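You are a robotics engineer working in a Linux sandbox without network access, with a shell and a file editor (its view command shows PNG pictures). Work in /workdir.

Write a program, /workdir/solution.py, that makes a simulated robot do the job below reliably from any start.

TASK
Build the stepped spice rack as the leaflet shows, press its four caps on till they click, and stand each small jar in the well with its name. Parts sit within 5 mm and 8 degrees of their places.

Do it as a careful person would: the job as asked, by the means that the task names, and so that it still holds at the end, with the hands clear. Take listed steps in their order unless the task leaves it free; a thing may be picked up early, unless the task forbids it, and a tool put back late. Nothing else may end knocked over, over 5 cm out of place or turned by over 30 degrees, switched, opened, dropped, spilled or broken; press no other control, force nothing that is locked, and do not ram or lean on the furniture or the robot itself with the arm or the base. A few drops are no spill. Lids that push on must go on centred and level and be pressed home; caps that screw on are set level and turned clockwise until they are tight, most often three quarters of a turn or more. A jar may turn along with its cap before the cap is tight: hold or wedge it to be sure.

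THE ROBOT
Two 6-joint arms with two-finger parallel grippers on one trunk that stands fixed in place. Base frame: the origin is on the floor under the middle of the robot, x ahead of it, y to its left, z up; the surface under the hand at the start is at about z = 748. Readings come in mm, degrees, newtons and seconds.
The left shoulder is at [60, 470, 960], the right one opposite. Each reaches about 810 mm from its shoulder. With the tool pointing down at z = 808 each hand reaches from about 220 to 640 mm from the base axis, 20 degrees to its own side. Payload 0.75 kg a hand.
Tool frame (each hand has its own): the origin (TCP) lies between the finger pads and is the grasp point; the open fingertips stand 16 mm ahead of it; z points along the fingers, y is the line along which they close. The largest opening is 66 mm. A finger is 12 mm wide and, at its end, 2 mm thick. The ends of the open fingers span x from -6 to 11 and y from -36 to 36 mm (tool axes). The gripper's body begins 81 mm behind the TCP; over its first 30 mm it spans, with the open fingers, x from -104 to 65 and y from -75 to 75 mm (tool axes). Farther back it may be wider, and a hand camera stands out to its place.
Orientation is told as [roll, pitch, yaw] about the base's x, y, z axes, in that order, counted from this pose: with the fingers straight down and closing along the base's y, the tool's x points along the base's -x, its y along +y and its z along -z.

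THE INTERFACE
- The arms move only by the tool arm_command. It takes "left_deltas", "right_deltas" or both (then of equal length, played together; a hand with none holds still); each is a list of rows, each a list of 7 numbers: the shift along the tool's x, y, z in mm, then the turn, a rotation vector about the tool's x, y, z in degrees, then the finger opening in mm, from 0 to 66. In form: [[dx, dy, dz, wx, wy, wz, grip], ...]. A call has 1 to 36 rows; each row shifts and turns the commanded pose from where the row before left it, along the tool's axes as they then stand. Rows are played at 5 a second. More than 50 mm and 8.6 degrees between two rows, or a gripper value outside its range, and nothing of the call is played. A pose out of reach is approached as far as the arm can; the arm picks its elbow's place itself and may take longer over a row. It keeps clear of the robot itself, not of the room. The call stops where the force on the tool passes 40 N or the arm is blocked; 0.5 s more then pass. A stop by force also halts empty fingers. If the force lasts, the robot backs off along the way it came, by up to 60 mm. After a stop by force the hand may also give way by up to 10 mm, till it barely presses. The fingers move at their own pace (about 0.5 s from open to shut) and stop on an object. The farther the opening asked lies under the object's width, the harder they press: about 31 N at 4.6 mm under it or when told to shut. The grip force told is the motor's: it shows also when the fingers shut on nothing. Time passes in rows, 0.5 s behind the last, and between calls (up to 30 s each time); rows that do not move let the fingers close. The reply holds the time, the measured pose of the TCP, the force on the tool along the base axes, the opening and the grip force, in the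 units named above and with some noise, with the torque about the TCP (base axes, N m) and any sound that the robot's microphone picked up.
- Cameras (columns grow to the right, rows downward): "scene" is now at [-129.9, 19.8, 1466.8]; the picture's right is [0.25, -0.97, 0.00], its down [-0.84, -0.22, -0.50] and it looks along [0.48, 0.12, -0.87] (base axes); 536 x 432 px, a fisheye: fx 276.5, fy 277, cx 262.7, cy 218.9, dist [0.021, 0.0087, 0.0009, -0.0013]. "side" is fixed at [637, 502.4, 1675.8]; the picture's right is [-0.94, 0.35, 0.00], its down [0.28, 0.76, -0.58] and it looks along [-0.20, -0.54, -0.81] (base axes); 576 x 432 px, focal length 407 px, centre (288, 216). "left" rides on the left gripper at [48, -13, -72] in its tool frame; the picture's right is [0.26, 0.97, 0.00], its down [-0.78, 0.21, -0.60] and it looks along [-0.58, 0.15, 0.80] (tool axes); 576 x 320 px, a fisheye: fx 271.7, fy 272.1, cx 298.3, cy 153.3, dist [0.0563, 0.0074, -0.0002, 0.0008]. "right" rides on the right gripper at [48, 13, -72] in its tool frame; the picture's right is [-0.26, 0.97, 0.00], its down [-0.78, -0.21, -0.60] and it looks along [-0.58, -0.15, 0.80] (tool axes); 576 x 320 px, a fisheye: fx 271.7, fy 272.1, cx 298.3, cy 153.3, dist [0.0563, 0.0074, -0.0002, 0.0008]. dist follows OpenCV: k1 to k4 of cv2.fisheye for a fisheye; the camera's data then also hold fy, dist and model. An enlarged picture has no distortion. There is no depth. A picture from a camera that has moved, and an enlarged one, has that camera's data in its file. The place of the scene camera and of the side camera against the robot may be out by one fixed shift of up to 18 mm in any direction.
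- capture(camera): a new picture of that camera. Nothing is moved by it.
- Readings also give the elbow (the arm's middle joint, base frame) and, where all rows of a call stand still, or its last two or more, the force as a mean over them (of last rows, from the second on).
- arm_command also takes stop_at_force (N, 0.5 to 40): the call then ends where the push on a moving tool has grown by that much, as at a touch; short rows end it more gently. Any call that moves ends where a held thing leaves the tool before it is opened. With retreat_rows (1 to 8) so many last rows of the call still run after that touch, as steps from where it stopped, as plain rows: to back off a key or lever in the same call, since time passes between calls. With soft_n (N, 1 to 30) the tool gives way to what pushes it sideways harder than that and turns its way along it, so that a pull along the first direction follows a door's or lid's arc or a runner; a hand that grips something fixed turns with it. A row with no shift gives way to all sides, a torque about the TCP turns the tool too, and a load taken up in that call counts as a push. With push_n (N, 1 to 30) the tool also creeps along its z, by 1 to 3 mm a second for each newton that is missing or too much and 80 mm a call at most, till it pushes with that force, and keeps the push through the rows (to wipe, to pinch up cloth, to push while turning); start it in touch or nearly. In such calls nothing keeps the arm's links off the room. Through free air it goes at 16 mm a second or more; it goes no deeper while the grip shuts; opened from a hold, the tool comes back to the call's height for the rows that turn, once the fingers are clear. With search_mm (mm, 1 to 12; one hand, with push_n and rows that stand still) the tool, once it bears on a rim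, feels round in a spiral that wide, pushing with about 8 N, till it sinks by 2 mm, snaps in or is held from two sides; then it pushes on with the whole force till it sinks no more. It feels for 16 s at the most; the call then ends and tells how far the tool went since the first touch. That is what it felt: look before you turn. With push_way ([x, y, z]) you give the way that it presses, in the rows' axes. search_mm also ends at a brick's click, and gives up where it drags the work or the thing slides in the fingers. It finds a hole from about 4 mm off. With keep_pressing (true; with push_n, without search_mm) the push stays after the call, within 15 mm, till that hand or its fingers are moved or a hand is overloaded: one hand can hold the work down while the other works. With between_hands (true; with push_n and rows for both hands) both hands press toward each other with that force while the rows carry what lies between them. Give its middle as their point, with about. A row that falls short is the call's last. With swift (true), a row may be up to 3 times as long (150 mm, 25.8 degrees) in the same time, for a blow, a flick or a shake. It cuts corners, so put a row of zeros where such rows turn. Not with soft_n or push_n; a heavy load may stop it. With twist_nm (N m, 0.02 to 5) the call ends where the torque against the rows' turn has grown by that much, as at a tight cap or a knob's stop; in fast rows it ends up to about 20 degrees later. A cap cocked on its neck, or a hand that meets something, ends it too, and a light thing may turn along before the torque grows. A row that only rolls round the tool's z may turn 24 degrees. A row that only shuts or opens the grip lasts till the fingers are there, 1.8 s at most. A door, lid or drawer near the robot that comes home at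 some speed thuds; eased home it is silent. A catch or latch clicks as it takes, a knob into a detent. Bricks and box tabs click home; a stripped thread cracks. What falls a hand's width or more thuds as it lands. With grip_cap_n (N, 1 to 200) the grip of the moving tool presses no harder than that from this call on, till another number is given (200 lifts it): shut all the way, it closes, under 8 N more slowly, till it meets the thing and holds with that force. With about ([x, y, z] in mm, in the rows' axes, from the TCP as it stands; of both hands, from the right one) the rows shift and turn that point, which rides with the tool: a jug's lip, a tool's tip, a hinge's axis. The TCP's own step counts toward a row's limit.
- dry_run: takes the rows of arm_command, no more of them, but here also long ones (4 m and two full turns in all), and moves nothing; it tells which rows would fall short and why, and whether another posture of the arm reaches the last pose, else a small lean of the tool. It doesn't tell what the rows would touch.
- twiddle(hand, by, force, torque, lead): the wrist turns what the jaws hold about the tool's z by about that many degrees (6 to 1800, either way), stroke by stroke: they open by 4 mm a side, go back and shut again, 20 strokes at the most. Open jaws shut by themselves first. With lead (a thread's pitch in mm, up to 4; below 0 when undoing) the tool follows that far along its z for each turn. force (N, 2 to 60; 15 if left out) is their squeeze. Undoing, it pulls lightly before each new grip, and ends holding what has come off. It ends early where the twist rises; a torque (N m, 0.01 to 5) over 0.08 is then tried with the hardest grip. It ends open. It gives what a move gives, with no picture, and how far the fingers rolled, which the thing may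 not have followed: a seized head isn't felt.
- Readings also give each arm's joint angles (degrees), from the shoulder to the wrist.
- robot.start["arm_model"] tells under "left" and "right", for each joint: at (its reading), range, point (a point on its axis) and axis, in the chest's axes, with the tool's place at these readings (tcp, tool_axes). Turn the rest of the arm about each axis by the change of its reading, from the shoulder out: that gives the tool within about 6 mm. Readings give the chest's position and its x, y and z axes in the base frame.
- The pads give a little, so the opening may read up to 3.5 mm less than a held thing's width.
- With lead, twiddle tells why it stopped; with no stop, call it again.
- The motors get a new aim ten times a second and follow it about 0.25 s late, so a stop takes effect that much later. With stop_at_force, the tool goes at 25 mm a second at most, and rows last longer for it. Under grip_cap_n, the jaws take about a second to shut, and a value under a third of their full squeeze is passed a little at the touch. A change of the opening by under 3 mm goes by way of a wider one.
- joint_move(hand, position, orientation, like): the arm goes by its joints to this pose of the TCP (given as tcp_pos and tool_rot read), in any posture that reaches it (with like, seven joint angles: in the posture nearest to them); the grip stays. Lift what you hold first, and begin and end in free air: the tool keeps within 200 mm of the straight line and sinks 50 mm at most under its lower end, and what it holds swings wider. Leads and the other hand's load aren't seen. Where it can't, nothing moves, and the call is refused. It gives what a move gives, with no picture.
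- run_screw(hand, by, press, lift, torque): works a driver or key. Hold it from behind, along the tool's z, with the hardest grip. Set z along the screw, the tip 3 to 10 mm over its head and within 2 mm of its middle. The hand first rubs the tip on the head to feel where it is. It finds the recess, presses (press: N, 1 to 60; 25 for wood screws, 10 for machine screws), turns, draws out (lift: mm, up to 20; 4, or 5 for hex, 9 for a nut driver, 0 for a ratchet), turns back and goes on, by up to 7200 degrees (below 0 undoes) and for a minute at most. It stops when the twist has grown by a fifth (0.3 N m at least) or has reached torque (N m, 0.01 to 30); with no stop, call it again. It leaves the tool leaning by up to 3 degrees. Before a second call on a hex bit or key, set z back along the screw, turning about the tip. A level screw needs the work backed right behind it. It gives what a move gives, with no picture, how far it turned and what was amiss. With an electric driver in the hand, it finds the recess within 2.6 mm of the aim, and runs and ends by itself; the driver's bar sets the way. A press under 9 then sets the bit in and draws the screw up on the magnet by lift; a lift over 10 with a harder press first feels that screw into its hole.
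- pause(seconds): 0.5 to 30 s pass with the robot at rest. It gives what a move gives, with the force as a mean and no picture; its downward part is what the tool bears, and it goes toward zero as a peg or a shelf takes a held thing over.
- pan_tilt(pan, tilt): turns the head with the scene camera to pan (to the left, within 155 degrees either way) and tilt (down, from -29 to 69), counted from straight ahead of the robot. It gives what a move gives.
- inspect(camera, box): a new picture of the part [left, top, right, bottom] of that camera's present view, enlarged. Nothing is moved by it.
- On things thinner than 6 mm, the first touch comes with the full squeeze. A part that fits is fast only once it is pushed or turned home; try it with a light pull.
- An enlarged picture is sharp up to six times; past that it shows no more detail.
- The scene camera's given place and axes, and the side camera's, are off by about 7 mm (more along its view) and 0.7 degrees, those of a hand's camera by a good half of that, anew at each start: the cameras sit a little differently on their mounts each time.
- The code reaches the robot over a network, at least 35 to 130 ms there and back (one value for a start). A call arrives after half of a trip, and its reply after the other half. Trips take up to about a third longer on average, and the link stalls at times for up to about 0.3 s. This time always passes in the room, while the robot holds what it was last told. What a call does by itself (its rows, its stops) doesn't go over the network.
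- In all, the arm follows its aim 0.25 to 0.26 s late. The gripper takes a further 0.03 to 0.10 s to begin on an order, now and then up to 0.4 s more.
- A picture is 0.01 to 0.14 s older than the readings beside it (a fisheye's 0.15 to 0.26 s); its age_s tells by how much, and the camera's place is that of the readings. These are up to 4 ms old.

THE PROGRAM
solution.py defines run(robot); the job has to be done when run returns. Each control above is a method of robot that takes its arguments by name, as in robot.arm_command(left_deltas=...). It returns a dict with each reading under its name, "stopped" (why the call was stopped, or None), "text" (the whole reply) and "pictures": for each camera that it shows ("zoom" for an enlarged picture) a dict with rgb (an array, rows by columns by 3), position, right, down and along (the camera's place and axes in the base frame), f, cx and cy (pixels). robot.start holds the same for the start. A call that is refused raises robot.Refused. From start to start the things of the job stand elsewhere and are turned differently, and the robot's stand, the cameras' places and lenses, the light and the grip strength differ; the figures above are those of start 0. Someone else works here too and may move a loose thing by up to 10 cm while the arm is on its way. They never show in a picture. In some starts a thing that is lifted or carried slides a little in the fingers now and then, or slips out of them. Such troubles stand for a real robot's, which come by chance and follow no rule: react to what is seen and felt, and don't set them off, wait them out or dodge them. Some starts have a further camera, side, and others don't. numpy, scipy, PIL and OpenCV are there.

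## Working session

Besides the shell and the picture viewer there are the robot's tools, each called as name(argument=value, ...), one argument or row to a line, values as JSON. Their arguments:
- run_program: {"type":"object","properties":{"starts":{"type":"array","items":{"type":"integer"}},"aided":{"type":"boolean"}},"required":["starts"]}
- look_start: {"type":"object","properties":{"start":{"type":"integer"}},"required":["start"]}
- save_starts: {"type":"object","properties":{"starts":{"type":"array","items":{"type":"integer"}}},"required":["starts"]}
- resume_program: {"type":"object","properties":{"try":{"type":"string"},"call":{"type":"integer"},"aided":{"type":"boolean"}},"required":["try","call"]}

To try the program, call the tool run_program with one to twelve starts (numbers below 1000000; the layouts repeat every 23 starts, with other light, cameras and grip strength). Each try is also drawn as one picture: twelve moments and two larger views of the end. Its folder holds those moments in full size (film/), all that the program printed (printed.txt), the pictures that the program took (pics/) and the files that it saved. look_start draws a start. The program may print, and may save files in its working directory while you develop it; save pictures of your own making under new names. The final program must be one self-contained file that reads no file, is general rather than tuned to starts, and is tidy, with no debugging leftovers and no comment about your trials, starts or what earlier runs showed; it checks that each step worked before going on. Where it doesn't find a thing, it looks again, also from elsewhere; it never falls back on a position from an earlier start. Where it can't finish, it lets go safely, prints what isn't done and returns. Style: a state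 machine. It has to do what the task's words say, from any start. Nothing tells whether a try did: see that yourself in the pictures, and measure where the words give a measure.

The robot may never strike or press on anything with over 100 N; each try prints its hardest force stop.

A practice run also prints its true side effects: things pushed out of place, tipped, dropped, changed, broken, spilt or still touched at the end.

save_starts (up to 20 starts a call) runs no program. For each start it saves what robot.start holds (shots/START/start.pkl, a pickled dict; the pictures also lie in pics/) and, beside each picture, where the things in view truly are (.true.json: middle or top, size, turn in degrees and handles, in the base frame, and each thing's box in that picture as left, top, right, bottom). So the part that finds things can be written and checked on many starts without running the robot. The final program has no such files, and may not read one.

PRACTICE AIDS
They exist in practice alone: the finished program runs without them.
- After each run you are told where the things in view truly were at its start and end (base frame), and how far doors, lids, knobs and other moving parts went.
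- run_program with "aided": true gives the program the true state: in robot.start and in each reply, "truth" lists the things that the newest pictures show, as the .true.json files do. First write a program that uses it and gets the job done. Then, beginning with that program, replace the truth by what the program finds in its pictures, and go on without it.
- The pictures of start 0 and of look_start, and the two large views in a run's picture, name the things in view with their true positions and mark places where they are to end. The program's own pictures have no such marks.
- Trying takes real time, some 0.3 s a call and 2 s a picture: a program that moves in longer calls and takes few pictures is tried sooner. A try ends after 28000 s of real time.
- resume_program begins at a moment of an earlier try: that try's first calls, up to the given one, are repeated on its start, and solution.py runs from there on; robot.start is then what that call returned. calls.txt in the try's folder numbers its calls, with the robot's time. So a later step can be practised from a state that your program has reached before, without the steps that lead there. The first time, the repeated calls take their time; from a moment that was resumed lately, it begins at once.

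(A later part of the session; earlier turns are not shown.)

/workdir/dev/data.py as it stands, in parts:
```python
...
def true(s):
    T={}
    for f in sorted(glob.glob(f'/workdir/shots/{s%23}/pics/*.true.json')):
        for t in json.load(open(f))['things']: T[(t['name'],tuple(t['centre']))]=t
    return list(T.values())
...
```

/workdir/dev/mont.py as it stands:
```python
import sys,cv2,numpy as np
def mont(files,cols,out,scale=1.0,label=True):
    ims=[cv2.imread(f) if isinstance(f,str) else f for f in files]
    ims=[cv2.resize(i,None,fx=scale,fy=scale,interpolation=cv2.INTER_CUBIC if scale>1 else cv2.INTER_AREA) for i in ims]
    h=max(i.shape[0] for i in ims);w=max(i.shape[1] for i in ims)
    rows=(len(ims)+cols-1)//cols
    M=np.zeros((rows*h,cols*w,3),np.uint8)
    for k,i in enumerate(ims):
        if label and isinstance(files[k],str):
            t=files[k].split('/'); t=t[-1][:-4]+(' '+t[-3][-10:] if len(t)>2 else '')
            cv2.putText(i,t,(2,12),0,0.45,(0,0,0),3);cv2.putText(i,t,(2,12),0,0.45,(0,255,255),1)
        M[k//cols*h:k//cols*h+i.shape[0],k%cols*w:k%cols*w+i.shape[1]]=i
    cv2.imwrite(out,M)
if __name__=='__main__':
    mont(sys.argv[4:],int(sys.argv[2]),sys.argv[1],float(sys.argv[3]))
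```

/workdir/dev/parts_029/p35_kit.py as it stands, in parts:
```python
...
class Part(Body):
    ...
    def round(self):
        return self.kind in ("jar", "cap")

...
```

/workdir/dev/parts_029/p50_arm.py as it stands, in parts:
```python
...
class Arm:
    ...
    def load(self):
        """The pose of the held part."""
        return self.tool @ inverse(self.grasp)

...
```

```bash
cd /workdir/dev; python - <<'E'
import pickle
s=pickle.load(open('/workdir/shots/0/start.pkl','rb'))
print(s['arm_model']['right']['range'],s['arm_model']['left']['range'])
import json,glob,numpy as np
from data import true
for L in range(23):
    out=[]
    for t in true(L):
        if 'jar' in t['name'] and 'shelf' not in t['name']:
            x,y,z=t['centre']; d=min(np.hypot(x-60,y+470),np.hypot(x-60,y-470))
            if d>690: out.append((t['name'].split()[1],round(d),z,t['tilt']))
    print(L,out)
E
grep -v "rival\|own \|near " ../runs/029_start78/log.txt | awk '/STEP right side/{f=1} f' | awk '/STEP light/{exit} 1' | grep -v "^   look" | cut -c1-150 | head -130
```

```text
[[-175.0, 175.0], [-104.0, 70.0], [0.0, 0.0], [2.0, 178.0], [-175.0, 175.0], [-105.0, 126.0], [-175.0, 175.0]] [[-175.0, 175.0], [-104.0, 70.0], [0.0, 0.0], [2.0, 178.0], [-175.0, 175.0], [-105.0, 126.0], [-175.0, 175.0]]
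0 []
1 []
2 []
3 []
4 []
5 []
6 []
7 []
8 []
9 []
10 []
11 [('turmeric', 704, 783.0, 0)]
12 []
13 []
14 [('rose', 755, 783.0, 0)]
15 []
16 [('cinnamon', 724, 783.0, 0)]
17 []
18 []
19 []
20 []
21 []
22 []
STEP right side cost 5.2 [('right', 546.0, -157.0)] grasp [14.  0. 59.] tilt 20
[fetch call 70 t 196 cpu 171 real 1087]
  before closing [-0.07 -1.02  4.14 -0.34 -0.36 -0.41]
  width 9.4
[carry call 79 t 219 cpu 174 real 1125]
[insert call 80 t 224 cpu 175 real 1136]
  hover miss 0 [[-0.6, -0.6, -1.7], [-0.6, -0.3, -1.0]]
  felt [[4.2, -0.3, 12.5], [4.2, 0.2, 11.0]]
  IN? False [[5.4, -0.0, 13.0], [5.4, 0.4, 11.3]]
[insert call 87 t 242 cpu 181 real 1192]
[insert call 90 t 246 cpu 185 real 1206]
  hover miss 0 [[-1.3, 1.6, -2.8], [-1.3, 1.3, -2.0]]
  hover miss 0 [[-2.2, -1.1, -3.4], [-2.1, -1.0, -2.4]]
  hover miss 0 [[-0.2, -0.4, -2.4], [-0.2, -0.4, -2.1]]
  felt [[3.2, 0.7, 10.2], [3.2, 1.6, 8.5]]
  IN? True [[3.3, 0.6, 10.3], [3.3, -0.1, 11.9]]
[insert call 99 t 265 cpu 191 real 1257]
  hover miss 0 [[-1.3, -0.9, -1.4], [-1.3, -1.0, -1.4]]
  hover miss 0 [[0.6, 0.4, -0.1], [0.6, 0.8, -0.3]]
  felt [[3.1, -0.8, 12.7], [3.1, -0.8, 11.2]]
  IN? True [[2.9, 1.5, 9.5], [3.0, -1.8, 12.8]]
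[insert call 107 t 281 cpu 195 real 1306]
  hover miss 0 [[0.0, 0.8, -0.3], [0.0, -0.4, -0.4]]
  felt [[4.1, -1.1, 10.3], [4.1, -0.6, 9.1]]
  IN? True [[3.8, -1.5, 10.2], [3.8, -0.3, 10.8]]
[insert call 114 t 296 cpu 200 real 1354]
  hover miss 0 [[1.6, -1.9, 0.8], [1.5, -1.2, -0.1]]
  hover miss 0 [[1.1, -1.1, 0.6], [1.1, -0.9, 0.6]]
  hover miss 0 [[1.3, -0.5, 0.8], [1.3, -0.9, 0.5]]
  felt [[3.0, -1.0, 12.3], [3.0, -0.0, 10.6]]
  IN? True [[3.0, 0.5, 11.7], [3.0, 0.4, 10.7]]
[insert call 123 t 313 cpu 206 real 1403]
[recover call 123 t 313 cpu 206 real 1403]
  rack [(1.0, [-0.4, 0.2, 0.2]), (0.91, [0.8, 0.4, 0.2]), (0.78, [-9.7, -0.6, -0.1])]
[carry call 126 t 317 cpu 209 real 1417]
[choose call 133 t 329 cpu 212 real 1449]
STEP right side cost 5.4 [('right', 546.0, -157.0)] grasp [11.  0. 59.] tilt 30
[fetch call 133 t 329 cpu 212 real 1450]
  before closing [ 0.72 -1.5   1.48  0.37 -0.08  0.83]
  width 9.1
[carry call 141 t 341 cpu 214 real 1473]
[insert call 142 t 344 cpu 215 real 1477]
  hover miss 0 [[0.6, -0.9, 0.0], [0.6, -0.9, -0.3]]
  hover miss 0 [[-0.2, -0.0, -1.3], [-0.2, 0.3, -0.6]]
  felt [[1.7, 1.2, 10.3], [1.7, 0.8, 9.4]]
  IN? True [[3.4, -3.8, 12.3], [3.6, 2.1, 8.2]]
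[insert call 150 t 362 cpu 221 real 1531]
  hover miss 0 [[-0.2, 0.8, -1.6], [-0.2, 0.3, -1.4]]
  felt [[3.0, -1.1, 9.4], [3.0, -0.7, 8.1]]
  IN? True [[2.3, 1.4, 6.9], [2.4, -1.3, 10.8]]
[insert call 157 t 377 cpu 226 real 1583]
  hover miss 0 [[0.5, -0.4, -0.2], [0.5, -0.5, -0.6]]
  felt [[5.2, 0.4, 11.3], [5.2, 1.1, 9.3]]
  IN? True [[3.8, -0.3, 10.6], [3.8, 0.7, 10.7]]
[insert call 164 t 392 cpu 231 real 1634]
  hover miss 0 [[0.1, -0.1, -2.2], [0.1, -0.0, -2.2]]
  felt [[2.3, -0.8, 10.9], [2.3, -0.1, 9.6]]
  IN? True [[-0.3, 0.7, 12.6], [-0.3, 0.9, 13.7]]
[insert call 171 t 407 cpu 235 real 1681]
  hover miss 0 [[-0.0, -0.0, -0.5], [-0.1, -0.2, -0.9]]
  felt [[4.3, -0.1, 12.4], [4.3, 0.6, 11.4]]
  IN? True [[2.9, 0.5, 11.3], [2.9, 0.7, 14.0]]
[insert call 178 t 422 cpu 240 real 1737]
  hover miss 0 [[0.6, 0.4, 0.6], [0.6, -0.2, 0.3]]
  felt [[2.7, 0.1, 13.1], [2.7, 0.4, 11.5]]
  IN? True [[0.7, 0.7, 12.6], [0.7, 1.0, 14.2]]
[insert call 185 t 438 cpu 245 real 1791]
[recover call 185 t 438 cpu 245 real 1791]
  rack [(1.01, [-0.7, 0.2, 0.2]), (0.92, [0.4, 0.4, 0.2]), (0.77, [-10.0, -0.6, -0.2])]
[carry call 188 t 441 cpu 248 real 1807]
[choose call 195 t 454 cpu 251 real 1843]
STEP right side cost 5.6 [('right', 546.0, -157.0)] grasp [-0.  0. 73.] tilt 10
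[fetch call 195 t 454 cpu 251 real 1843]
  before closing [-0.02 -2.51  1.79 -0.11 -0.15 -0.97]
  width 9.3
[carry call 203 t 465 cpu 254 real 1874]
[insert call 204 t 468 cpu 254 real 1881]
  hover miss 1 [[0.7, -0.8, -0.5], [0.7, -1.0, -0.8]]
  hover miss 1 [[-0.2, -0.5, -2.6], [-0.2, -0.6, -2.2]]
  felt [[1.6, 3.9, 14.7], [1.6, 4.4, 12.0]]
  IN? True [[0.8, -0.6, 9.6], [0.9, 2.6, 10.1]]
[insert call 212 t 486 cpu 261 real 1951]
  hover miss 0 [[0.3, 0.3, -0.4], [0.3, -0.3, -0.1]]
  felt [[3.5, -3.4, 11.4], [3.5, -2.9, 9.5]]
  IN? True [[3.1, -7.1, 7.4], [3.2, -4.9, 10.1]]
[insert call 219 t 502 cpu 266 real 2003]
  hover miss 0 [[-0.6, 0.9, -1.0], [-0.6, 0.3, -1.4]]
  felt [[3.1, 0.6, 8.5], [3.1, 1.0, 7.9]]
  IN? True [[2.0, 0.1, 7.3], [2.0, 1.1, 9.0]]
  sunk [[3.8, 0.1, 7.5], [3.9, 0.3, 4.3]]
[check call 228 t 519 cpu 270 real 2063]
  STAYS [[1.4, -0.2, -1.3], [1.4, -0.6, -1.9]]
[choose call 232 t 524 cpu 273 real 2080]
site 0 0 20
site 25 0 18
site 41 0 16
site 30 10 16
site 30 -10 16
ASIDE cap [ 421. -138.  761.] [('right', 337.0, -151.0)]
[fetch call 232 t 524 cpu 286 real 2100]
  before closing [-0.16 -1.36 -0.05  0.12  0.18  0.17]
  width 16.9
[carry call 238 t 550 cpu 287 real 2130]
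[choose call 244 t 557 cpu 288 real 2148]
DRAW [-41.   0.   0.   0.   0.   0.] [(np.float64(0.2937786557910819), array([14.,  0., 59.])), (np.float64(0.1975397166595179), array([14.,  0., 59.]
[recover call 250 t 571 cpu 290 real 2171]
[search call 254 t 577 cpu 290 real 2180]
  rack [(0.92, [0.3, -0.5, 0.0]), (0.79, [1.5, -0.2, 0.1]), (0.79, [1.5, -0.2, 0.1])]
[choose call 266 t 589 cpu 295 real 2232]
DRAW [-40.59  -0.37   0.     0.     0.    -0.11] [(np.float64(0.28112900475620733), array([14.,  0., 59.])), (np.float64(0.19753086419753085), array([
[recover call 271 t 608 cpu 297 real 2259]
[search call 275 t 614 cpu 297 real 2264]
  rack [(0.92, [0.3, -0.4, 0.0]), (0.78, [1.5, -0.1, 0.0]), (0.79, [1.5, -0.1, 0.0])]
[choose call 287 t 626 cpu 303 real 2314]
DRAW [-40.58  -0.36   0.     0.     0.    -0.1 ] [(np.float64(0.28074603321119107), array([14.,  0., 59.])), (np.float64(0.19753086419753085), array([
[recover call 292 t 646 cpu 305 real 2347]
[search call 296 t 652 cpu 305 real 2353]
  rack [(0.91, [0.3, -0.4, 0.0]), (0.78, [1.5, -0.0, 0.0]), (0.78, [1.5, -0.0, 0.0])]
[choose call 310 t 669 cpu 311 real 2404]
DRAW [-40.58  -0.38   0.     0.     0.    -0.11] [(np.float64(0.2799795359181728), array([14.,  0., 59.])), (np.float64(0.19753086419753085), array([1
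[recover call 315 t 689 cpu 313 real 2439]
[search call 319 t 695 cpu 313 real 2444]
  rack [(0.92, [0.3, -0.4, 0.0]), (0.78, [1.5, -0.0, 0.1]), (0.78, [1.5, -0.0, 0.1])]
[choose call 333 t 713 cpu 320 real 2520]
DRAW [-40.59  -0.37   0.     0.     0.    -0.1 ] [(np.float64(0.27983687456195494), array([14.,  0., 59.])), (np.float64(0.19753086419753085), array([
  rack [(0.98, [-2.9, -0.5, -0.2]), (0.9, [-1.8, -0.5, -0.2]), (0.9, [-1.8, -0.5, -0.2])]
  left to go [2.86 0.46 0.   0.   0.   0.24]
[choose call 349 t 759 cpu 325 real 2612]
```

```bash
cd /workdir/runs/029_start78; grep -v "rival\|own \|near " log.txt | awk '/STEP light/{exit} 1' | grep "look\|STEP\|DRAW" | cut -c1-200 | awk 'NR<36 || NR>66'
```

```text
   look 1 sup 0.89 168 | cam (-13.2 -6.2 0.7 -0.9 -1.9 2.8)
   look 2 sup 0.83 242 | cam (-0.5 -4.9 0.2 0.2 0.4 0)
   look 3 sup 0.73 228 | cam (0.2 -0.4 -1.2 0.1 -0.1 0)
   look 4 sup 0.94 325 | cam (-0.9 2.0 -1.3 -0.5 -0.1 -0.1)
   look 5 sup 0.90 295 | cam (-1.3 2.0 -2.1 0 0 0)
   look 6 sup 0.95 190 | cam (-0.9 0.7 1.9 0.2 -0.3 0.2)
   look 7 sup 0.89 235 | cam (-0.3 -3.0 0.4 0.8 0 -0.2)
   look 8 sup 0.87 213 | cam (-0.5 0.6 -0.3 -0.2 -0.1 0.1)
   look 9 sup 0.73 113 | cam (-14.4 -7.2 14.0 -1.4 -0.3 0.3)
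   look 10 sup 0.81 155 | cam (16.7 -2.1 -6.6 1.1 2.2 -0.6)
   look 11 sup 0.54 171 | cam (-4.0 -4.8 -2.4 0.1 -0.3 0.3)
   look 12 sup 0.58 188 | cam (0.2 4.2 -2.3 1.2 0.8 -0.8)
   look 13 sup 0.37 119 | cam (-3.2 -0.3 0.2 -0.5 -0.8 -0.1)
   look 14 sup 0.35 83 | cam (1.4 -2.2 -0.2 -0.4 0 0)
   look 15 sup 0.30 98 | cam (-0.1 -3.1 0.7 0.3 0.3 -0.2)
   look 16 sup 0.38 119 | cam (-1.8 -1.5 -1.5 -0.6 0.4 0.2)
STEP left side cost 5.4 [('left', 541.0, 133.0)] grasp [14.  0. 59.] tilt 20
   look 17 sup 0.84 457 | side 0.88 191 w0.70 (0.1 0 0.4 0 -0.2 0.2) | cam (1.2 -0.2 0.4 0 0.4 0)
   look 18 sup 0.80 132 | side 0.72 62 w0.62 (0.9 0.4 -0.3 0 0 -0.2) | cam (0.8 1.0 -1.3 -0.3 0.2 -0.2)
   look 19 sup 0.93 544 | side 0.93 81 w0.89 (0.1 0.6 0 -0.2 -0.1 0) | plinth 0.95 104 w0.89 (0.1 -0.1 0 0 0 0.1) | cam (-0.2 -0.8 0.1 0.2 -0.2 0)
   look 20 sup 0.95 500 | side 0.97 60 w0.93 (0.3 -0.1 -0.8 -0.4 0.7 -0.5) | plinth 0.97 98 w0.94 (-0.1 -0.6 0 0 0 -0.1) | cam (-0.5 -0.4 -0.4 0.1 -0.1 0.1)
   look 21 sup 0.90 671 | side 0.87 182 w0.75 (-0.7 1.0 -0.4 0.1 -0.1 0.2) | plinth 0.91 149 w0.87 (-0.1 0.5 0 0 0 0.1) | cam (0.1 1.4 -0.3 -0.3 -0.2 0)
STEP right side cost 5.2 [('right', 546.0, -157.0)] grasp [14.  0. 59.] tilt 20
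   look 22 sup 0.77 381 | side 0.83 131 w0.72 (0.6 0.1 -0.7 0.2 0.1 0.2) | cam (-2.4 -0.1 -1.9 0.1 1.4 -0.3)
   look 23 sup 0.69 123 | side 0.86 30 w0.51 (0.2 0.3 0.2 0 0 -0.6) | cam (-1.0 -0.2 -2.6 -0.1 0 0.2)
   look 24 sup 0.70 343 | side 0.70 62 w0.36 (-0.6 2.0 -0.4 -0.3 2.3 -1.1) | plinth 0.90 101 w0.82 (-0.1 -0.1 0 0 0 -0.1) | cam (-0.1 0.4 0 0.4 0.9 0.3)
   look 25 sup 0.69 252 | side 0.73 54 w0.07 (-0.5 -0.8 0.2 0.6 2.6 -0.3) | plinth 0.88 91 w0.79 (-0.3 0.1 0 0 0 0.1) | cam (0.7 0.8 -0.1 -0.2 0.1 0.1)
   look 26 sup 0.70 283 | side 0.67 58 w0.07 (0 -0.1 0.3 0.3 1.0 0) | plinth 0.87 91 w0.69 (-0.4 0.1 0 0 0 0.2) | cam (0.3 0.1 -1.0 0 0 -0.1)
   look 27 sup 0.70 294 | side 0.73 61 w0.25 (-0.4 -0.8 -0.3 0.4 0.8 0) | plinth 0.84 90 w0.68 (0.2 0 0 0 0 0) | cam (0.5 1.2 0 -0.2 0 -0.2)
   look 28 sup 0.66 247 | side 0.82 55 w0.70 (-0.1 0.5 0.8 -1.2 1.4 0.9) | plinth 0.82 81 w0.63 (-0.2 0 0 0 0 0) | cam (0.3 0.3 -0.2 -0.2 -0.2 -0.3)
   look 29 sup 0.70 266 | side 0.80 60 w0.61 (-0.6 0.4 1.0 -0.3 0.9 0.7) | plinth 0.95 92 w0.90 (0.8 -0.4 0 0 0 -0.4) | cam (-0.5 0.4 0.8 0.1 -0.1 0)
   look 30 sup 0.68 246 | side 0.69 47 w0.55 (0.2 0.7 -0.9 0.7 2.0 1.6) | plinth 0.90 87 w0.84 (-0.3 0.4 0 0 0 0.1) | cam (0.4 1.2 -0.8 -0.2 -0.1 -0.3)
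   look 31 sup 0.70 269 | side 0.78 57 w0.59 (0.5 0 -0.5 0 -0.1 0.4) | plinth 0.96 90 w0.91 (0.2 -0.3 0 0 0 -0.1) | cam (1.0 0.4 0 -0.1 0 -0.3)
   look 32 sup 0.69 247 | side 0.73 44 w0.54 (-0.4 0.2 0.9 0 0.7 0) | plinth 0.88 85 w0.78 (-0.1 0.1 0 0 0 0.1) | cam (0.2 0.5 -0.9 -0.1 0 -0.2)
   look 33 sup 0.70 267 | side 0.66 47 w0.22 (0.1 -0.3 -1.3 0.7 2.4 -0.5) | plinth 0.95 90 w0.86 (0.3 -0.3 0 0 0 -0.1) | cam (0.2 -0.5 0.6 0 0.1 0.1)
   look 63 sup 0.81 61 | cap 0.97 29 w0.93 (0 0.1 0 0 0 0) | cam (-0.1 -0.2 0.2 0 0 -0.1)
   look 64 sup 0.63 84 | cap 0.92 11 w0.82 (0.6 3.6 -0.1 0.1 0.3 0) | cam (-0.1 0.7 0.4 0.2 -0.2 -0.1)
   look 65 sup 0.72 107 | cap 0.90 27 w0.85 (-1.0 1.0 -0.8 0 0 0) | cam (-0.8 1.5 1.3 -0.1 -0.2 0.1)
DRAW [-41.   0.   0.   0.   0.   0.] [(np.float64(0.2937786557910819), array([14.,  0., 59.])), (np.float64(0.1975397166595179), array([14.,  0., 59.]))]
   look 66 sup 0.88 262 | plinth 0.84 85 w0.75 (-0.7 0.9 0 0 0 0.1) | cam (-0.2 -0.8 0.1 0.3 0.1 -0.2)
   look 67 sup 0.53 157 | plinth 0.25 14 w0.15 (-3.4 -0.7 0 0 0 0.8) | cam (1.9 0.2 0.3 -0.6 0 0.3)
DRAW [-40.59  -0.37   0.     0.     0.    -0.11] [(np.float64(0.28112900475620733), array([14.,  0., 59.])), (np.float64(0.19753086419753085), array([14.,  0., 59.]))]
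   look 68 sup 0.87 252 | plinth 0.82 81 w0.74 (-0.3 0.4 0 0 0 0) | cam (0.1 0 0.2 0 0 0)
   look 69 sup 0.58 182 | plinth 0.50 30 w0.23 (4.0 0.1 0 0 0 -0.7) | cam (1.0 0.8 0.6 -0.1 0.4 0)
DRAW [-40.58  -0.36   0.     0.     0.    -0.1 ] [(np.float64(0.28074603321119107), array([14.,  0., 59.])), (np.float64(0.19753086419753085), array([14.,  0., 59.]))]
   look 70 sup 0.89 260 | plinth 0.86 84 w0.77 (-0.3 0.4 0 0 0 0) | cam (0 -0.2 0.1 0 0 0)
   look 71 sup 0.56 166 | plinth 0.46 26 w0.19 (1.5 1.2 0 0 0 0) | cam (-0.2 0.2 -0.6 -0.2 0.2 0.2)
   look 72 sup 0.66 112 | cam (-2.1 0.7 5.2 0.4 -0.3 -0.4)
DRAW [-40.58  -0.38   0.     0.     0.    -0.11] [(np.float64(0.2799795359181728), array([14.,  0., 59.])), (np.float64(0.19753086419753085), array([14.,  0., 59.]))]
   look 73 sup 0.88 263 | plinth 0.84 86 w0.77 (-0.3 0.4 0 0 0 0) | cam (0 0 -0.1 0 0 0)
   look 74 sup 0.55 163 | plinth 0.29 17 w0.17 (-3.3 -2.1 0 0 0 1.1) | cam (1.2 -0.9 -2.2 -0.1 0 0.1)
   look 75 sup 0.68 211 | cam (-3.0 3.1 -2.8 0.3 0.5 0.1)
DRAW [-40.59  -0.37   0.     0.     0.    -0.1 ] [(np.float64(0.27983687456195494), array([14.,  0., 59.])), (np.float64(0.19753086419753085), array([14.,  0., 59.]))]
   look 76 sup 0.86 253 | plinth 0.82 82 w0.67 (-0.3 0.4 0 0 0 0) | cam (-0.1 0.1 0 0 0 0)
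   look 77 sup 0.62 193 | plinth 0.62 38 w0.37 (1.6 -4.0 0 0 0 0) | cam (3.0 -1.7 0.6 -0.5 0 0.2)
```

```bash
cd /workdir/runs/029_start78; python ../../dev/mont.py /workdir/v/a.png 2 1 fit009.jpg fit010.jpg fit011.jpg fit012.jpg; cd ..; for d in 026_* 029_*; do echo -n "$d: "; grep -m16 "   look" $d/log.txt | awk '{printf "%s/%s ", substr($4,3), $5}'; echo; done
```

```text
026_start30: 50/112 87/373 84/239 86/259 81/186 83/176 84/239 74/270 84/207 81/211 85/212 82/240 80/177 76/220 83/447 70/170 
026_start37: 80/176 81/216 90/246 90/225 89/297 87/189 85/288 96/203 77/266 76/260 76/357 80/296 71/157 87/468 74/119 95/525 
026_start38: 90/158 77/207 75/206 87/303 94/307 86/218 86/231 91/278 88/249 88/348 84/162 84/409 72/174 69/240 81/274 87/573 
026_start46: 97/236 87/277 94/223 95/282 99/157 97/200 95/195 90/218 89/231 84/206 86/242 85/299 86/284 80/243 83/188 88/439 
026_start48: 85/129 85/245 85/208 94/289 91/240 91/156 95/194 84/159 88/217 82/88 79/212 82/206 78/207 78/197 77/236 74/232 
026_start51: 78/175 77/215 82/208 82/303 76/276 68/193 74/209 72/179 88/205 78/246 75/217 79/249 71/238 76/204 87/129 79/497 
026_start62: 91/256 84/230 79/223 96/334 92/276 87/173 89/232 85/231 89/346 80/205 79/356 76/226 71/229 84/434 85/125 94/520 
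026_start65: 81/204 81/226 87/238 92/275 89/242 83/124 91/202 84/284 79/244 90/223 72/263 77/173 87/450 77/159 91/448 89/416 
029_start13: 90/192 88/230 90/239 94/325 97/334 87/220 95/166 98/173 82/135 85/132 85/188 82/374 76/248 80/296 76/246 75/275 
029_start62: 89/255 86/236 80/227 95/330 92/277 86/166 91/237 88/238 92/357 81/210 81/365 70/249 75/209 84/426 79/109 95/520 
029_start65: 83/209 81/225 87/230 92/276 86/276 89/171 88/118 85/285 81/249 90/217 65/219 64/134 88/456 79/169 91/453 89/421 
029_start70: 93/233 83/215 86/270 86/327 95/281 92/228 89/204 94/281 93/223 85/335 88/332 89/210 76/308 72/228 68/273 79/238 
029_start76: 80/246 80/221 82/335 87/261 76/194 58/76 75/170 89/110 81/168 81/199 85/344 78/277 75/223 77/233 69/167 80/371 
029_start78: 89/168 83/242 73/228 94/325 90/295 95/190 89/235 87/213 73/113 81/155 54/171 58/188 37/119 35/83 30/98 38/119 
029_start79: 81/245 76/241 90/262 90/224 89/148 85/197 91/183 89/193 86/273 78/233 81/373 79/315 79/337 84/249 82/226 81/512 
029_start83: 85/213 85/230 85/236 92/246 86/297 80/180 83/267 82/168 82/277 78/273 79/381 83/282 73/143 83/418 77/119 94/549 
029_start84: 90/176 81/214 92/264 87/329 92/365 95/123 94/159 93/234 92/225 93/188 88/317 78/350 80/326 80/237 77/278 76/211 
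029_start90: 87/170 86/236 81/290 80/211 82/225 72/108 76/188 67/133 88/162 79/177 85/382 69/295 64/284 69/169 72/190 56/115 
```

View /workdir/v/a.png

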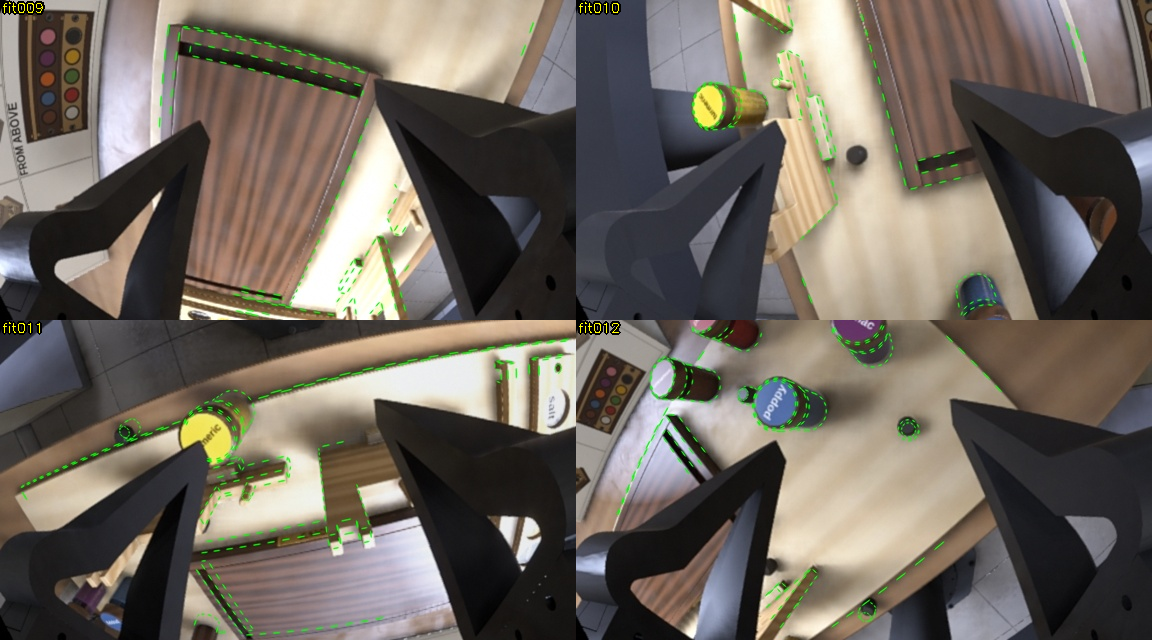

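```bash
cd /workdir/runs; grep -v "rival\|own \|near " 029_start65/log.txt | awk '/STEP rail/{f=1} f' | awk '/STEP rose/{exit} 1' | grep -v "^   look\|^\[\|width\|before" | cut -c1-110 | awk '/ tap /{n++; last=$0; next} n{print "  taps",n,last; n=0} 1'; echo; grep -v "rival\|own \|near " 029_start62/log.txt | awk '/STEP rail/{f=1} f' | awk '/STEP rose/{exit} 1' | grep -v "^   look\|^\[\|width\|before" | cut -c1-110 | awk '/ tap /{n++; last=$0; next} n{print "  taps",n,last; n=0} 1'
```

```text
STEP rail cost 8.4 [('left', 630.0, 96.0)] grasp [ -0. 100.  22.] tilt 50
  taps 1   tap 0.0 12.7 [[2.1, 0.1, 12.8], [1.4, 0.5, 12.5]]
  sweep -4.5 2.5 [[-1.3, 0.2, 2.4], [-0.8, 0.7, 3.0]]
  home 2.7 [[-0.8, -1.4, 2.5], [-1.0, -0.9, 3.6]]
  STAYS [[-0.7, -0.2, 0.0], [0.1, 0.8, 9.8]]
  STAYS [[1.5, -0.1, -0.2], [0.5, 0.7, 9.9]]
STEP rail cost 8.0 [('left', 629.0, 96.0)] grasp [ -0. 100.  22.] tilt 50
  taps 1   tap 0.0 12.6 [[2.6, 0.8, 12.6], [3.3, 1.8, 12.2]]
  sweep -4.5 2.7 [[-0.4, -0.2, 2.8], [-0.1, 0.8, 1.8]]
  home 2.4 [[-0.0, -2.0, 1.9], [-0.3, -1.0, 4.5]]
  STAYS [[-0.6, -0.1, -0.1], [-0.2, 1.4, 9.8]]
  STAYS [[0.7, -0.2, 0.2], [1.0, 0.9, 9.6]]
STEP rail cost 8.0 [('left', 630.0, 96.0)] grasp [ -0. 100.  22.] tilt 50
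  taps 3   tap -0.8 12.6 [[2.7, -1.4, 12.6], [1.7, -0.5, 12.2]]
  sweep -4.5 2.4 [[-0.7, -1.5, 2.2], [-1.6, -0.6, 3.2]]
  home 2.5 [[-0.4, -2.4, 2.3], [-0.5, -1.5, 3.4]]
  STAYS [[-0.1, -0.3, -0.3], [-0.2, 1.6, 10.0]]
  STAYS [[0.8, -0.1, 0.2], [0.5, 1.4, 9.8]]
STEP rail cost 8.1 [('left', 630.0, 96.0)] grasp [  -0. -100.   22.] tilt 50
  taps 1   tap 0.0 12.4 [[2.2, -1.1, 12.5], [1.4, 0.2, 12.1]]
  sweep -4.5 2.6 [[-0.5, -0.5, 2.6], [-0.7, 0.8, 2.8]]
  home 2.6 [[-0.3, -0.7, 2.4], [-0.6, 0.6, 3.1]]
  STAYS [[-0.1, -0.1, -0.3], [0.0, 1.6, 9.7]]
  STAYS [[0.6, -0.2, 0.2], [0.5, 1.6, 9.7]]
STEP rail cost 8.0 [('left', 630.0, 96.0)] grasp [  -0. -100.   22.] tilt 50
  taps 1   tap 0.0 12.0 [[3.0, -0.3, 12.1], [3.3, 1.3, 11.6]]
  sweep -4.5 2.1 [[-0.3, 0.6, 2.1], [-0.1, 2.1, 2.0]]
  home 1.9 [[-0.3, -1.7, 1.7], [0.4, -0.2, 2.8]]
  STAYS [[-0.1, -0.2, -0.3], [-0.1, 1.8, 9.9]]
  STAYS [[0.6, 0.0, 0.2], [0.4, 1.7, 9.8]]
STEP rail cost 8.0 [('left', 629.0, 96.0)] grasp [  -0. -100.   22.] tilt 50
  taps 3   tap -0.8 10.5 [[1.7, -1.5, 10.9], [1.0, 0.1, 8.9]]
  sweep -4.5 2.2 [[-0.6, -1.2, 2.1], [-0.6, 0.4, 2.8]]
  home 2.3 [[-0.3, -2.4, 2.1], [-0.5, -0.8, 3.4]]
  STAYS [[-0.1, -0.3, -0.3], [-0.2, 1.5, 9.8]]
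  STAYS [[0.6, -0.2, 0.2], [0.6, 0.9, 9.8]]
STEP rail cost 8.3 [('left', 629.0, 96.0)] grasp [-0. 97. 23.] tilt 40
  taps 3   tap -0.8 10.2 [[2.1, -0.5, 10.5], [1.6, 0.7, 8.6]]
  sweep -4.5 2.0 [[-0.3, -2.1, 1.9], [1.2, -0.9, 2.6]]
  home 1.9 [[-0.2, -2.2, 1.7], [0.9, -1.0, 2.9]]
  STAYS [[0.0, -0.2, -0.2], [-0.3, 1.5, 9.9]]
  STAYS [[0.8, -0.3, 0.3], [0.7, 1.1, 9.7]]
STEP rail cost 8.4 [('left', 629.0, 96.0)] grasp [-0. 97. 23.] tilt 40
  taps 1   tap 0.0 11.8 [[2.2, 0.2, 12.0], [2.5, 1.5, 11.0]]
  sweep -4.5 2.0 [[-1.1, -0.2, 2.0], [-0.0, 1.1, 2.0]]
  home 1.7 [[-0.5, -0.9, 1.6], [0.3, 0.4, 2.1]]
  STAYS [[1.8, -0.2, -0.9], [1.3, 1.8, 9.8]]
  STAYS [[1.3, -0.3, -0.1], [0.4, 1.3, 9.9]]
STEP rail cost 8.3 [('left', 629.0, 96.0)] grasp [-0. 97. 23.] tilt 40
  taps 3   tap -0.8 9.9 [[1.3, -0.4, 10.3], [-0.0, 0.8, 8.2]]
  sweep -4.5 2.0 [[0.1, -1.7, 1.9], [0.3, -0.4, 2.4]]
  home 2.0 [[0.2, -2.1, 1.8], [0.7, -0.9, 2.5]]
  STAYS [[0.2, -0.3, -0.3], [-0.1, 1.5, 9.8]]
  STAYS [[0.6, -0.3, 0.3], [0.5, 1.2, 9.8]]
STEP rail cost 8.4 [('left', 629.0, 96.0)] grasp [ -0. -97.  23.] tilt 40
  taps 1   tap 0.0 9.9 [[2.3, -0.3, 10.2], [1.7, 1.2, 8.7]]
  sweep -4.5 0.1 [[-0.6, 0.3, 0.2], [0.5, 1.8, -0.3]]
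  home 0.1 [[-0.4, -0.8, 0.2], [0.5, 0.6, -0.3]]
  STAYS [[0.4, -0.0, -0.7], [-0.2, 0.6, 0.1]]

STEP rail cost 7.6 [('left', 639.0, 26.0)] grasp [ -0. 100.  22.] tilt 50
   STOP arm_command stopped in row 8 (left hand): the held thing left the tool; the commanded pose is now the 
  BUMPED stopped in row 8 (left hand): the held thing left the tool; the commanded pose is now the measured on
  rack [(0.97, [0.2, 0.2, -0.2]), (0.87, [1.1, 0.2, -0.2]), (0.87, [1.1, 0.2, -0.2])]
STEP rail cost 7.7 [('left', 639.0, 26.0)] grasp [ -0. 100.  22.] tilt 50
  taps 1   tap 0.0 11.1 [[2.9, 0.8, 11.3], [3.3, 1.3, 10.0]]
  sweep -4.5 1.3 [[0.7, 2.3, 1.5], [1.7, 2.8, 0.7]]
  home 1.1 [[1.0, -0.8, 0.9], [2.0, -0.3, 1.8]]
  STAYS [[1.2, -0.3, -1.1], [1.3, 0.9, 9.0]]
  STAYS [[-0.1, 0.1, 0.1], [1.2, 1.0, 9.3]]
STEP rail cost 7.6 [('left', 639.0, 26.0)] grasp [ -0. 100.  22.] tilt 50
  taps 3   tap -0.8 9.0 [[2.2, -0.3, 9.5], [2.3, 0.2, 6.9]]
  sweep -4.5 1.2 [[0.7, 0.8, 1.2], [1.4, 1.4, 1.1]]
  home 0.9 [[0.6, -1.7, 0.5], [1.6, -1.2, 3.0]]
  STAYS [[0.6, -0.4, -0.7], [1.2, 1.0, 9.0]]
  STAYS [[0.8, 0.2, 0.3], [0.3, 1.3, 9.9]]
STEP rail cost 7.4 [('left', 637.0, 26.0)] grasp [ -0. 100.  22.] tilt 50
  taps 5   tap -1.6 9.9 [[2.2, -1.3, 10.4], [1.3, -0.7, 7.6]]
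  sweep -4.5 -1.0 [[0.0, 0.5, -0.7], [0.2, 1.1, -2.1]]
  home -0.8 [[0.2, -1.5, -0.9], [0.7, -0.9, -0.5]]
  STAYS [[0.6, -0.1, -0.9], [0.0, 0.5, -0.3]]
```

```bash
cd /workdir/dev; wc -l parts/*.py; cat parts/p10_geometry.py parts/p20_kinematics.py
```

```text
   102 parts/p10_geometry.py
    94 parts/p20_kinematics.py
   159 parts/p30_shapes.py
   162 parts/p35_kit.py
   300 parts/p40_fitting.py
    43 parts/p45_gripper.py
   291 parts/p50_arm.py
    97 parts/p55_plan.py
   255 parts/p57_finder.py
   278 parts/p70_planning.py
   340 parts/p75_world.py
   164 parts/p80_seats.py
   545 parts/p90_machine.py
  2830 total
import collections
import contextlib
import functools
import itertools
import math
import re
import time

import cv2
import numpy as np
from scipy.optimize import linear_sum_assignment
from scipy.spatial import ConvexHull
from scipy.spatial.transform import Rotation

# ----------------------------------------------------------------------------------------------
# Rigid poses (4 x 4 matrices, millimetres)
# ----------------------------------------------------------------------------------------------

UP = np.array([0.0, 0.0, 1.0])
FINGERS_DOWN = np.diag([-1.0, 1.0, -1.0])


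LOGFILE = [None]  # DEV


def log(*words):  # DEV
    if LOGFILE[0]:  # DEV
        print(*words, file=LOGFILE[0], flush=True)  # DEV


def unit(v):
    v = np.asarray(v, float)
    return v / np.maximum(np.linalg.norm(v, axis=-1, keepdims=True), 1e-12)


def length(v):
    return float(np.linalg.norm(v))


def wrap(degrees):
    return (degrees + 180.0) % 360.0 - 180.0


def rotation(vector):
    """Rotation matrix of a rotation vector in degrees."""
    return cv2.Rodrigues(np.radians(np.asarray(vector, float)))[0]


def rotation_vector(matrix):
    return np.degrees(Rotation.from_matrix(matrix).as_rotvec())


def pose(position=(0, 0, 0), axes=None):
    result = np.eye(4)
    result[:3, 3] = position
    if axes is not None:
        result[:3, :3] = axes
    return result


def flat_pose(x, y, z, yaw):
    return pose((x, y, z), rotation((0, 0, yaw)))


def inverse(frame):
    return pose(-frame[:3, :3].T @ frame[:3, 3], frame[:3, :3].T)


def place(frame, points):
    return np.asarray(points, float) @ frame[:3, :3].T + frame[:3, 3]


def shifted(frame, offset):
    return pose(frame[:3, 3] + offset, frame[:3, :3])


def nudged(frame, twist, centre=None):
    """The frame shifted by twist[:3] and turned by twist[3:] about a centre, in world axes."""
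    centre = frame[:3, 3] if centre is None else centre
    turn = rotation(twist[3:])
    return pose(centre + twist[:3] + turn @ (frame[:3, 3] - centre), turn @ frame[:3, :3])


def twist_between(start, end):
    """The twist for which nudged(start, twist) is end."""
    return np.r_[end[:3, 3] - start[:3, 3], rotation_vector(end[:3, :3] @ start[:3, :3].T)]


def yaw_of(frame):
    return math.degrees(math.atan2(frame[1, 0], frame[0, 0]))


def lean_of(frame):
    """Degrees between the frame's z axis and the vertical."""
    return math.degrees(math.acos(np.clip(frame[2, 2], -1.0, 1.0)))


def tool_axes(heading, tilt=0.0):
    """Fingers down, then tilted forward toward the heading; the hand camera trails behind."""
    return rotation((0, 0, heading)) @ rotation((0, -tilt, 0)) @ FINGERS_DOWN


# ----------------------------------------------------------------------------------------------
# Arm kinematics
# ----------------------------------------------------------------------------------------------

HANDS = ("left", "right")
UPPER_ARM = np.array([60.0, 0.0, 300.0])
FOREARM = 300.0
WRIST_TO_TCP = 200.0


def about_y(degrees):
    c, s = math.cos(math.radians(degrees)), math.sin(math.radians(degrees))
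    return np.array([[c, 0.0, s], [0.0, 1.0, 0.0], [-s, 0.0, c]])


def about_z(degrees):
    c, s = math.cos(math.radians(degrees)), math.sin(math.radians(degrees))
    return np.array([[c, -s, 0.0], [s, c, 0.0], [0.0, 0.0, 1.0]])


class Linkage:
    """One arm: waist, shoulder, elbow, forearm roll, wrist pitch and tool roll, in degrees."""

    def __init__(self, shoulder, mirrored):
        self.shoulder = np.asarray(shoulder, float)
        self.sign = -1.0 if mirrored else 1.0

    def chain(self, q):
        """Tool pose, a point on each joint's axis, and each axis."""
        s = self.sign
        waist = about_z(s * q[0])
        upper = waist @ about_y(q[1])
        fore = upper @ about_y(q[2])
        rolled = fore @ about_z(s * q[3])
        hand = rolled @ about_y(q[4])
        elbow = self.shoulder + upper @ UPPER_ARM
        wrist = elbow + FOREARM * fore[:, 2]
        tool = pose(wrist + WRIST_TO_TCP * hand[:, 2], hand @ about_z(s * q[5]))
        points = np.array([self.shoulder, self.shoulder, elbow, wrist, wrist, wrist])
        axes = np.array([s * UP, waist[:, 1], waist[:, 1], s * fore[:, 2], rolled[:, 1],
                         s * hand[:, 2]])
        return tool, points, axes

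    def forward(self, q):
        return self.chain(q)[0]

    def elbow(self, q):
        """The elbow's position for many postures at once."""
        azimuth = np.radians(self.sign * q[:, 0])
        slope = np.radians(q[:, 1]) + math.atan2(UPPER_ARM[0], UPPER_ARM[2])
        return self.shoulder + length(UPPER_ARM) * np.c_[
            np.sin(slope) * np.cos(azimuth), np.sin(slope) * np.sin(azimuth), np.cos(slope)]

    def jacobian(self, q, point=None):
        """Twist (mm, degrees) of a point that rides with the tool, for one degree of each joint."""
        tool, points, axes = self.chain(q)
        point = tool[:3, 3] if point is None else point
        return np.vstack([np.radians(np.cross(axes, point - points)).T, axes.T])

    def weight(self, q):
        """Torque of the arm's own weight on each joint, in N m."""
        tool, points, axes = self.chain(q)
        centres = ((points[1] + points[2]) / 2, 0.45 * points[2] + 0.55 * points[3],
                   place(tool, (-10.0, 0.0, -120.0)))
        torque = np.zeros(6)
        for centre, newtons, joints in zip(centres, (7.8, 6.9, 8.8), (2, 3, 6)):
            lever = (centre - points[:joints]) / 1000.0
            torque[:joints] += newtons * (lever[:, 0] * axes[:joints, 1]
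                                          - lever[:, 1] * axes[:joints, 0])
        return torque

    def solve(self, tool):
        """Joint angles of the elbow-up posture for one pose or many; NaN where out of reach."""
        reach = tool[..., :3, 3] - WRIST_TO_TCP * tool[..., :3, 2] - self.shoulder
        span, upper = np.linalg.norm(reach, axis=-1), length(UPPER_ARM)
        span = np.where((span > 60.0) & (span < upper + FOREARM), span, np.nan)
        azimuth = np.arctan2(reach[..., 1], reach[..., 0])
        slope = np.arctan2(np.hypot(reach[..., 0], reach[..., 1]), reach[..., 2])
        bend = np.arccos((span**2 - upper**2 - FOREARM**2) / (2 * upper * FOREARM))
        rise = np.arccos((span**2 + upper**2 - FOREARM**2) / (2 * span * upper))
        crook, dip = math.atan2(UPPER_ARM[0], UPPER_ARM[2]), slope - rise + bend
        out = np.stack([np.cos(azimuth), np.sin(azimuth), 0.0 * azimuth], axis=-1)
        sine, cosine = np.sin(dip)[..., None], np.cos(dip)[..., None]
        forearm = np.stack([cosine * out - sine * UP, np.cross(UP, out), sine * out + cosine * UP],
                           axis=-2)
        wrist = forearm @ tool[..., :3, :3]
        pitch = np.arccos(np.clip(wrist[..., 2, 2], -1.0, 1.0))
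        twist = np.arctan2(wrist[..., 1, 2], wrist[..., 0, 2])
        roll = np.arctan2(wrist[..., 2, 1], -wrist[..., 2, 0])
        s = self.sign
        return np.degrees(np.stack([s * azimuth, slope - rise - crook, bend + crook, s * twist,
                                    pitch, s * roll], axis=-1))
```

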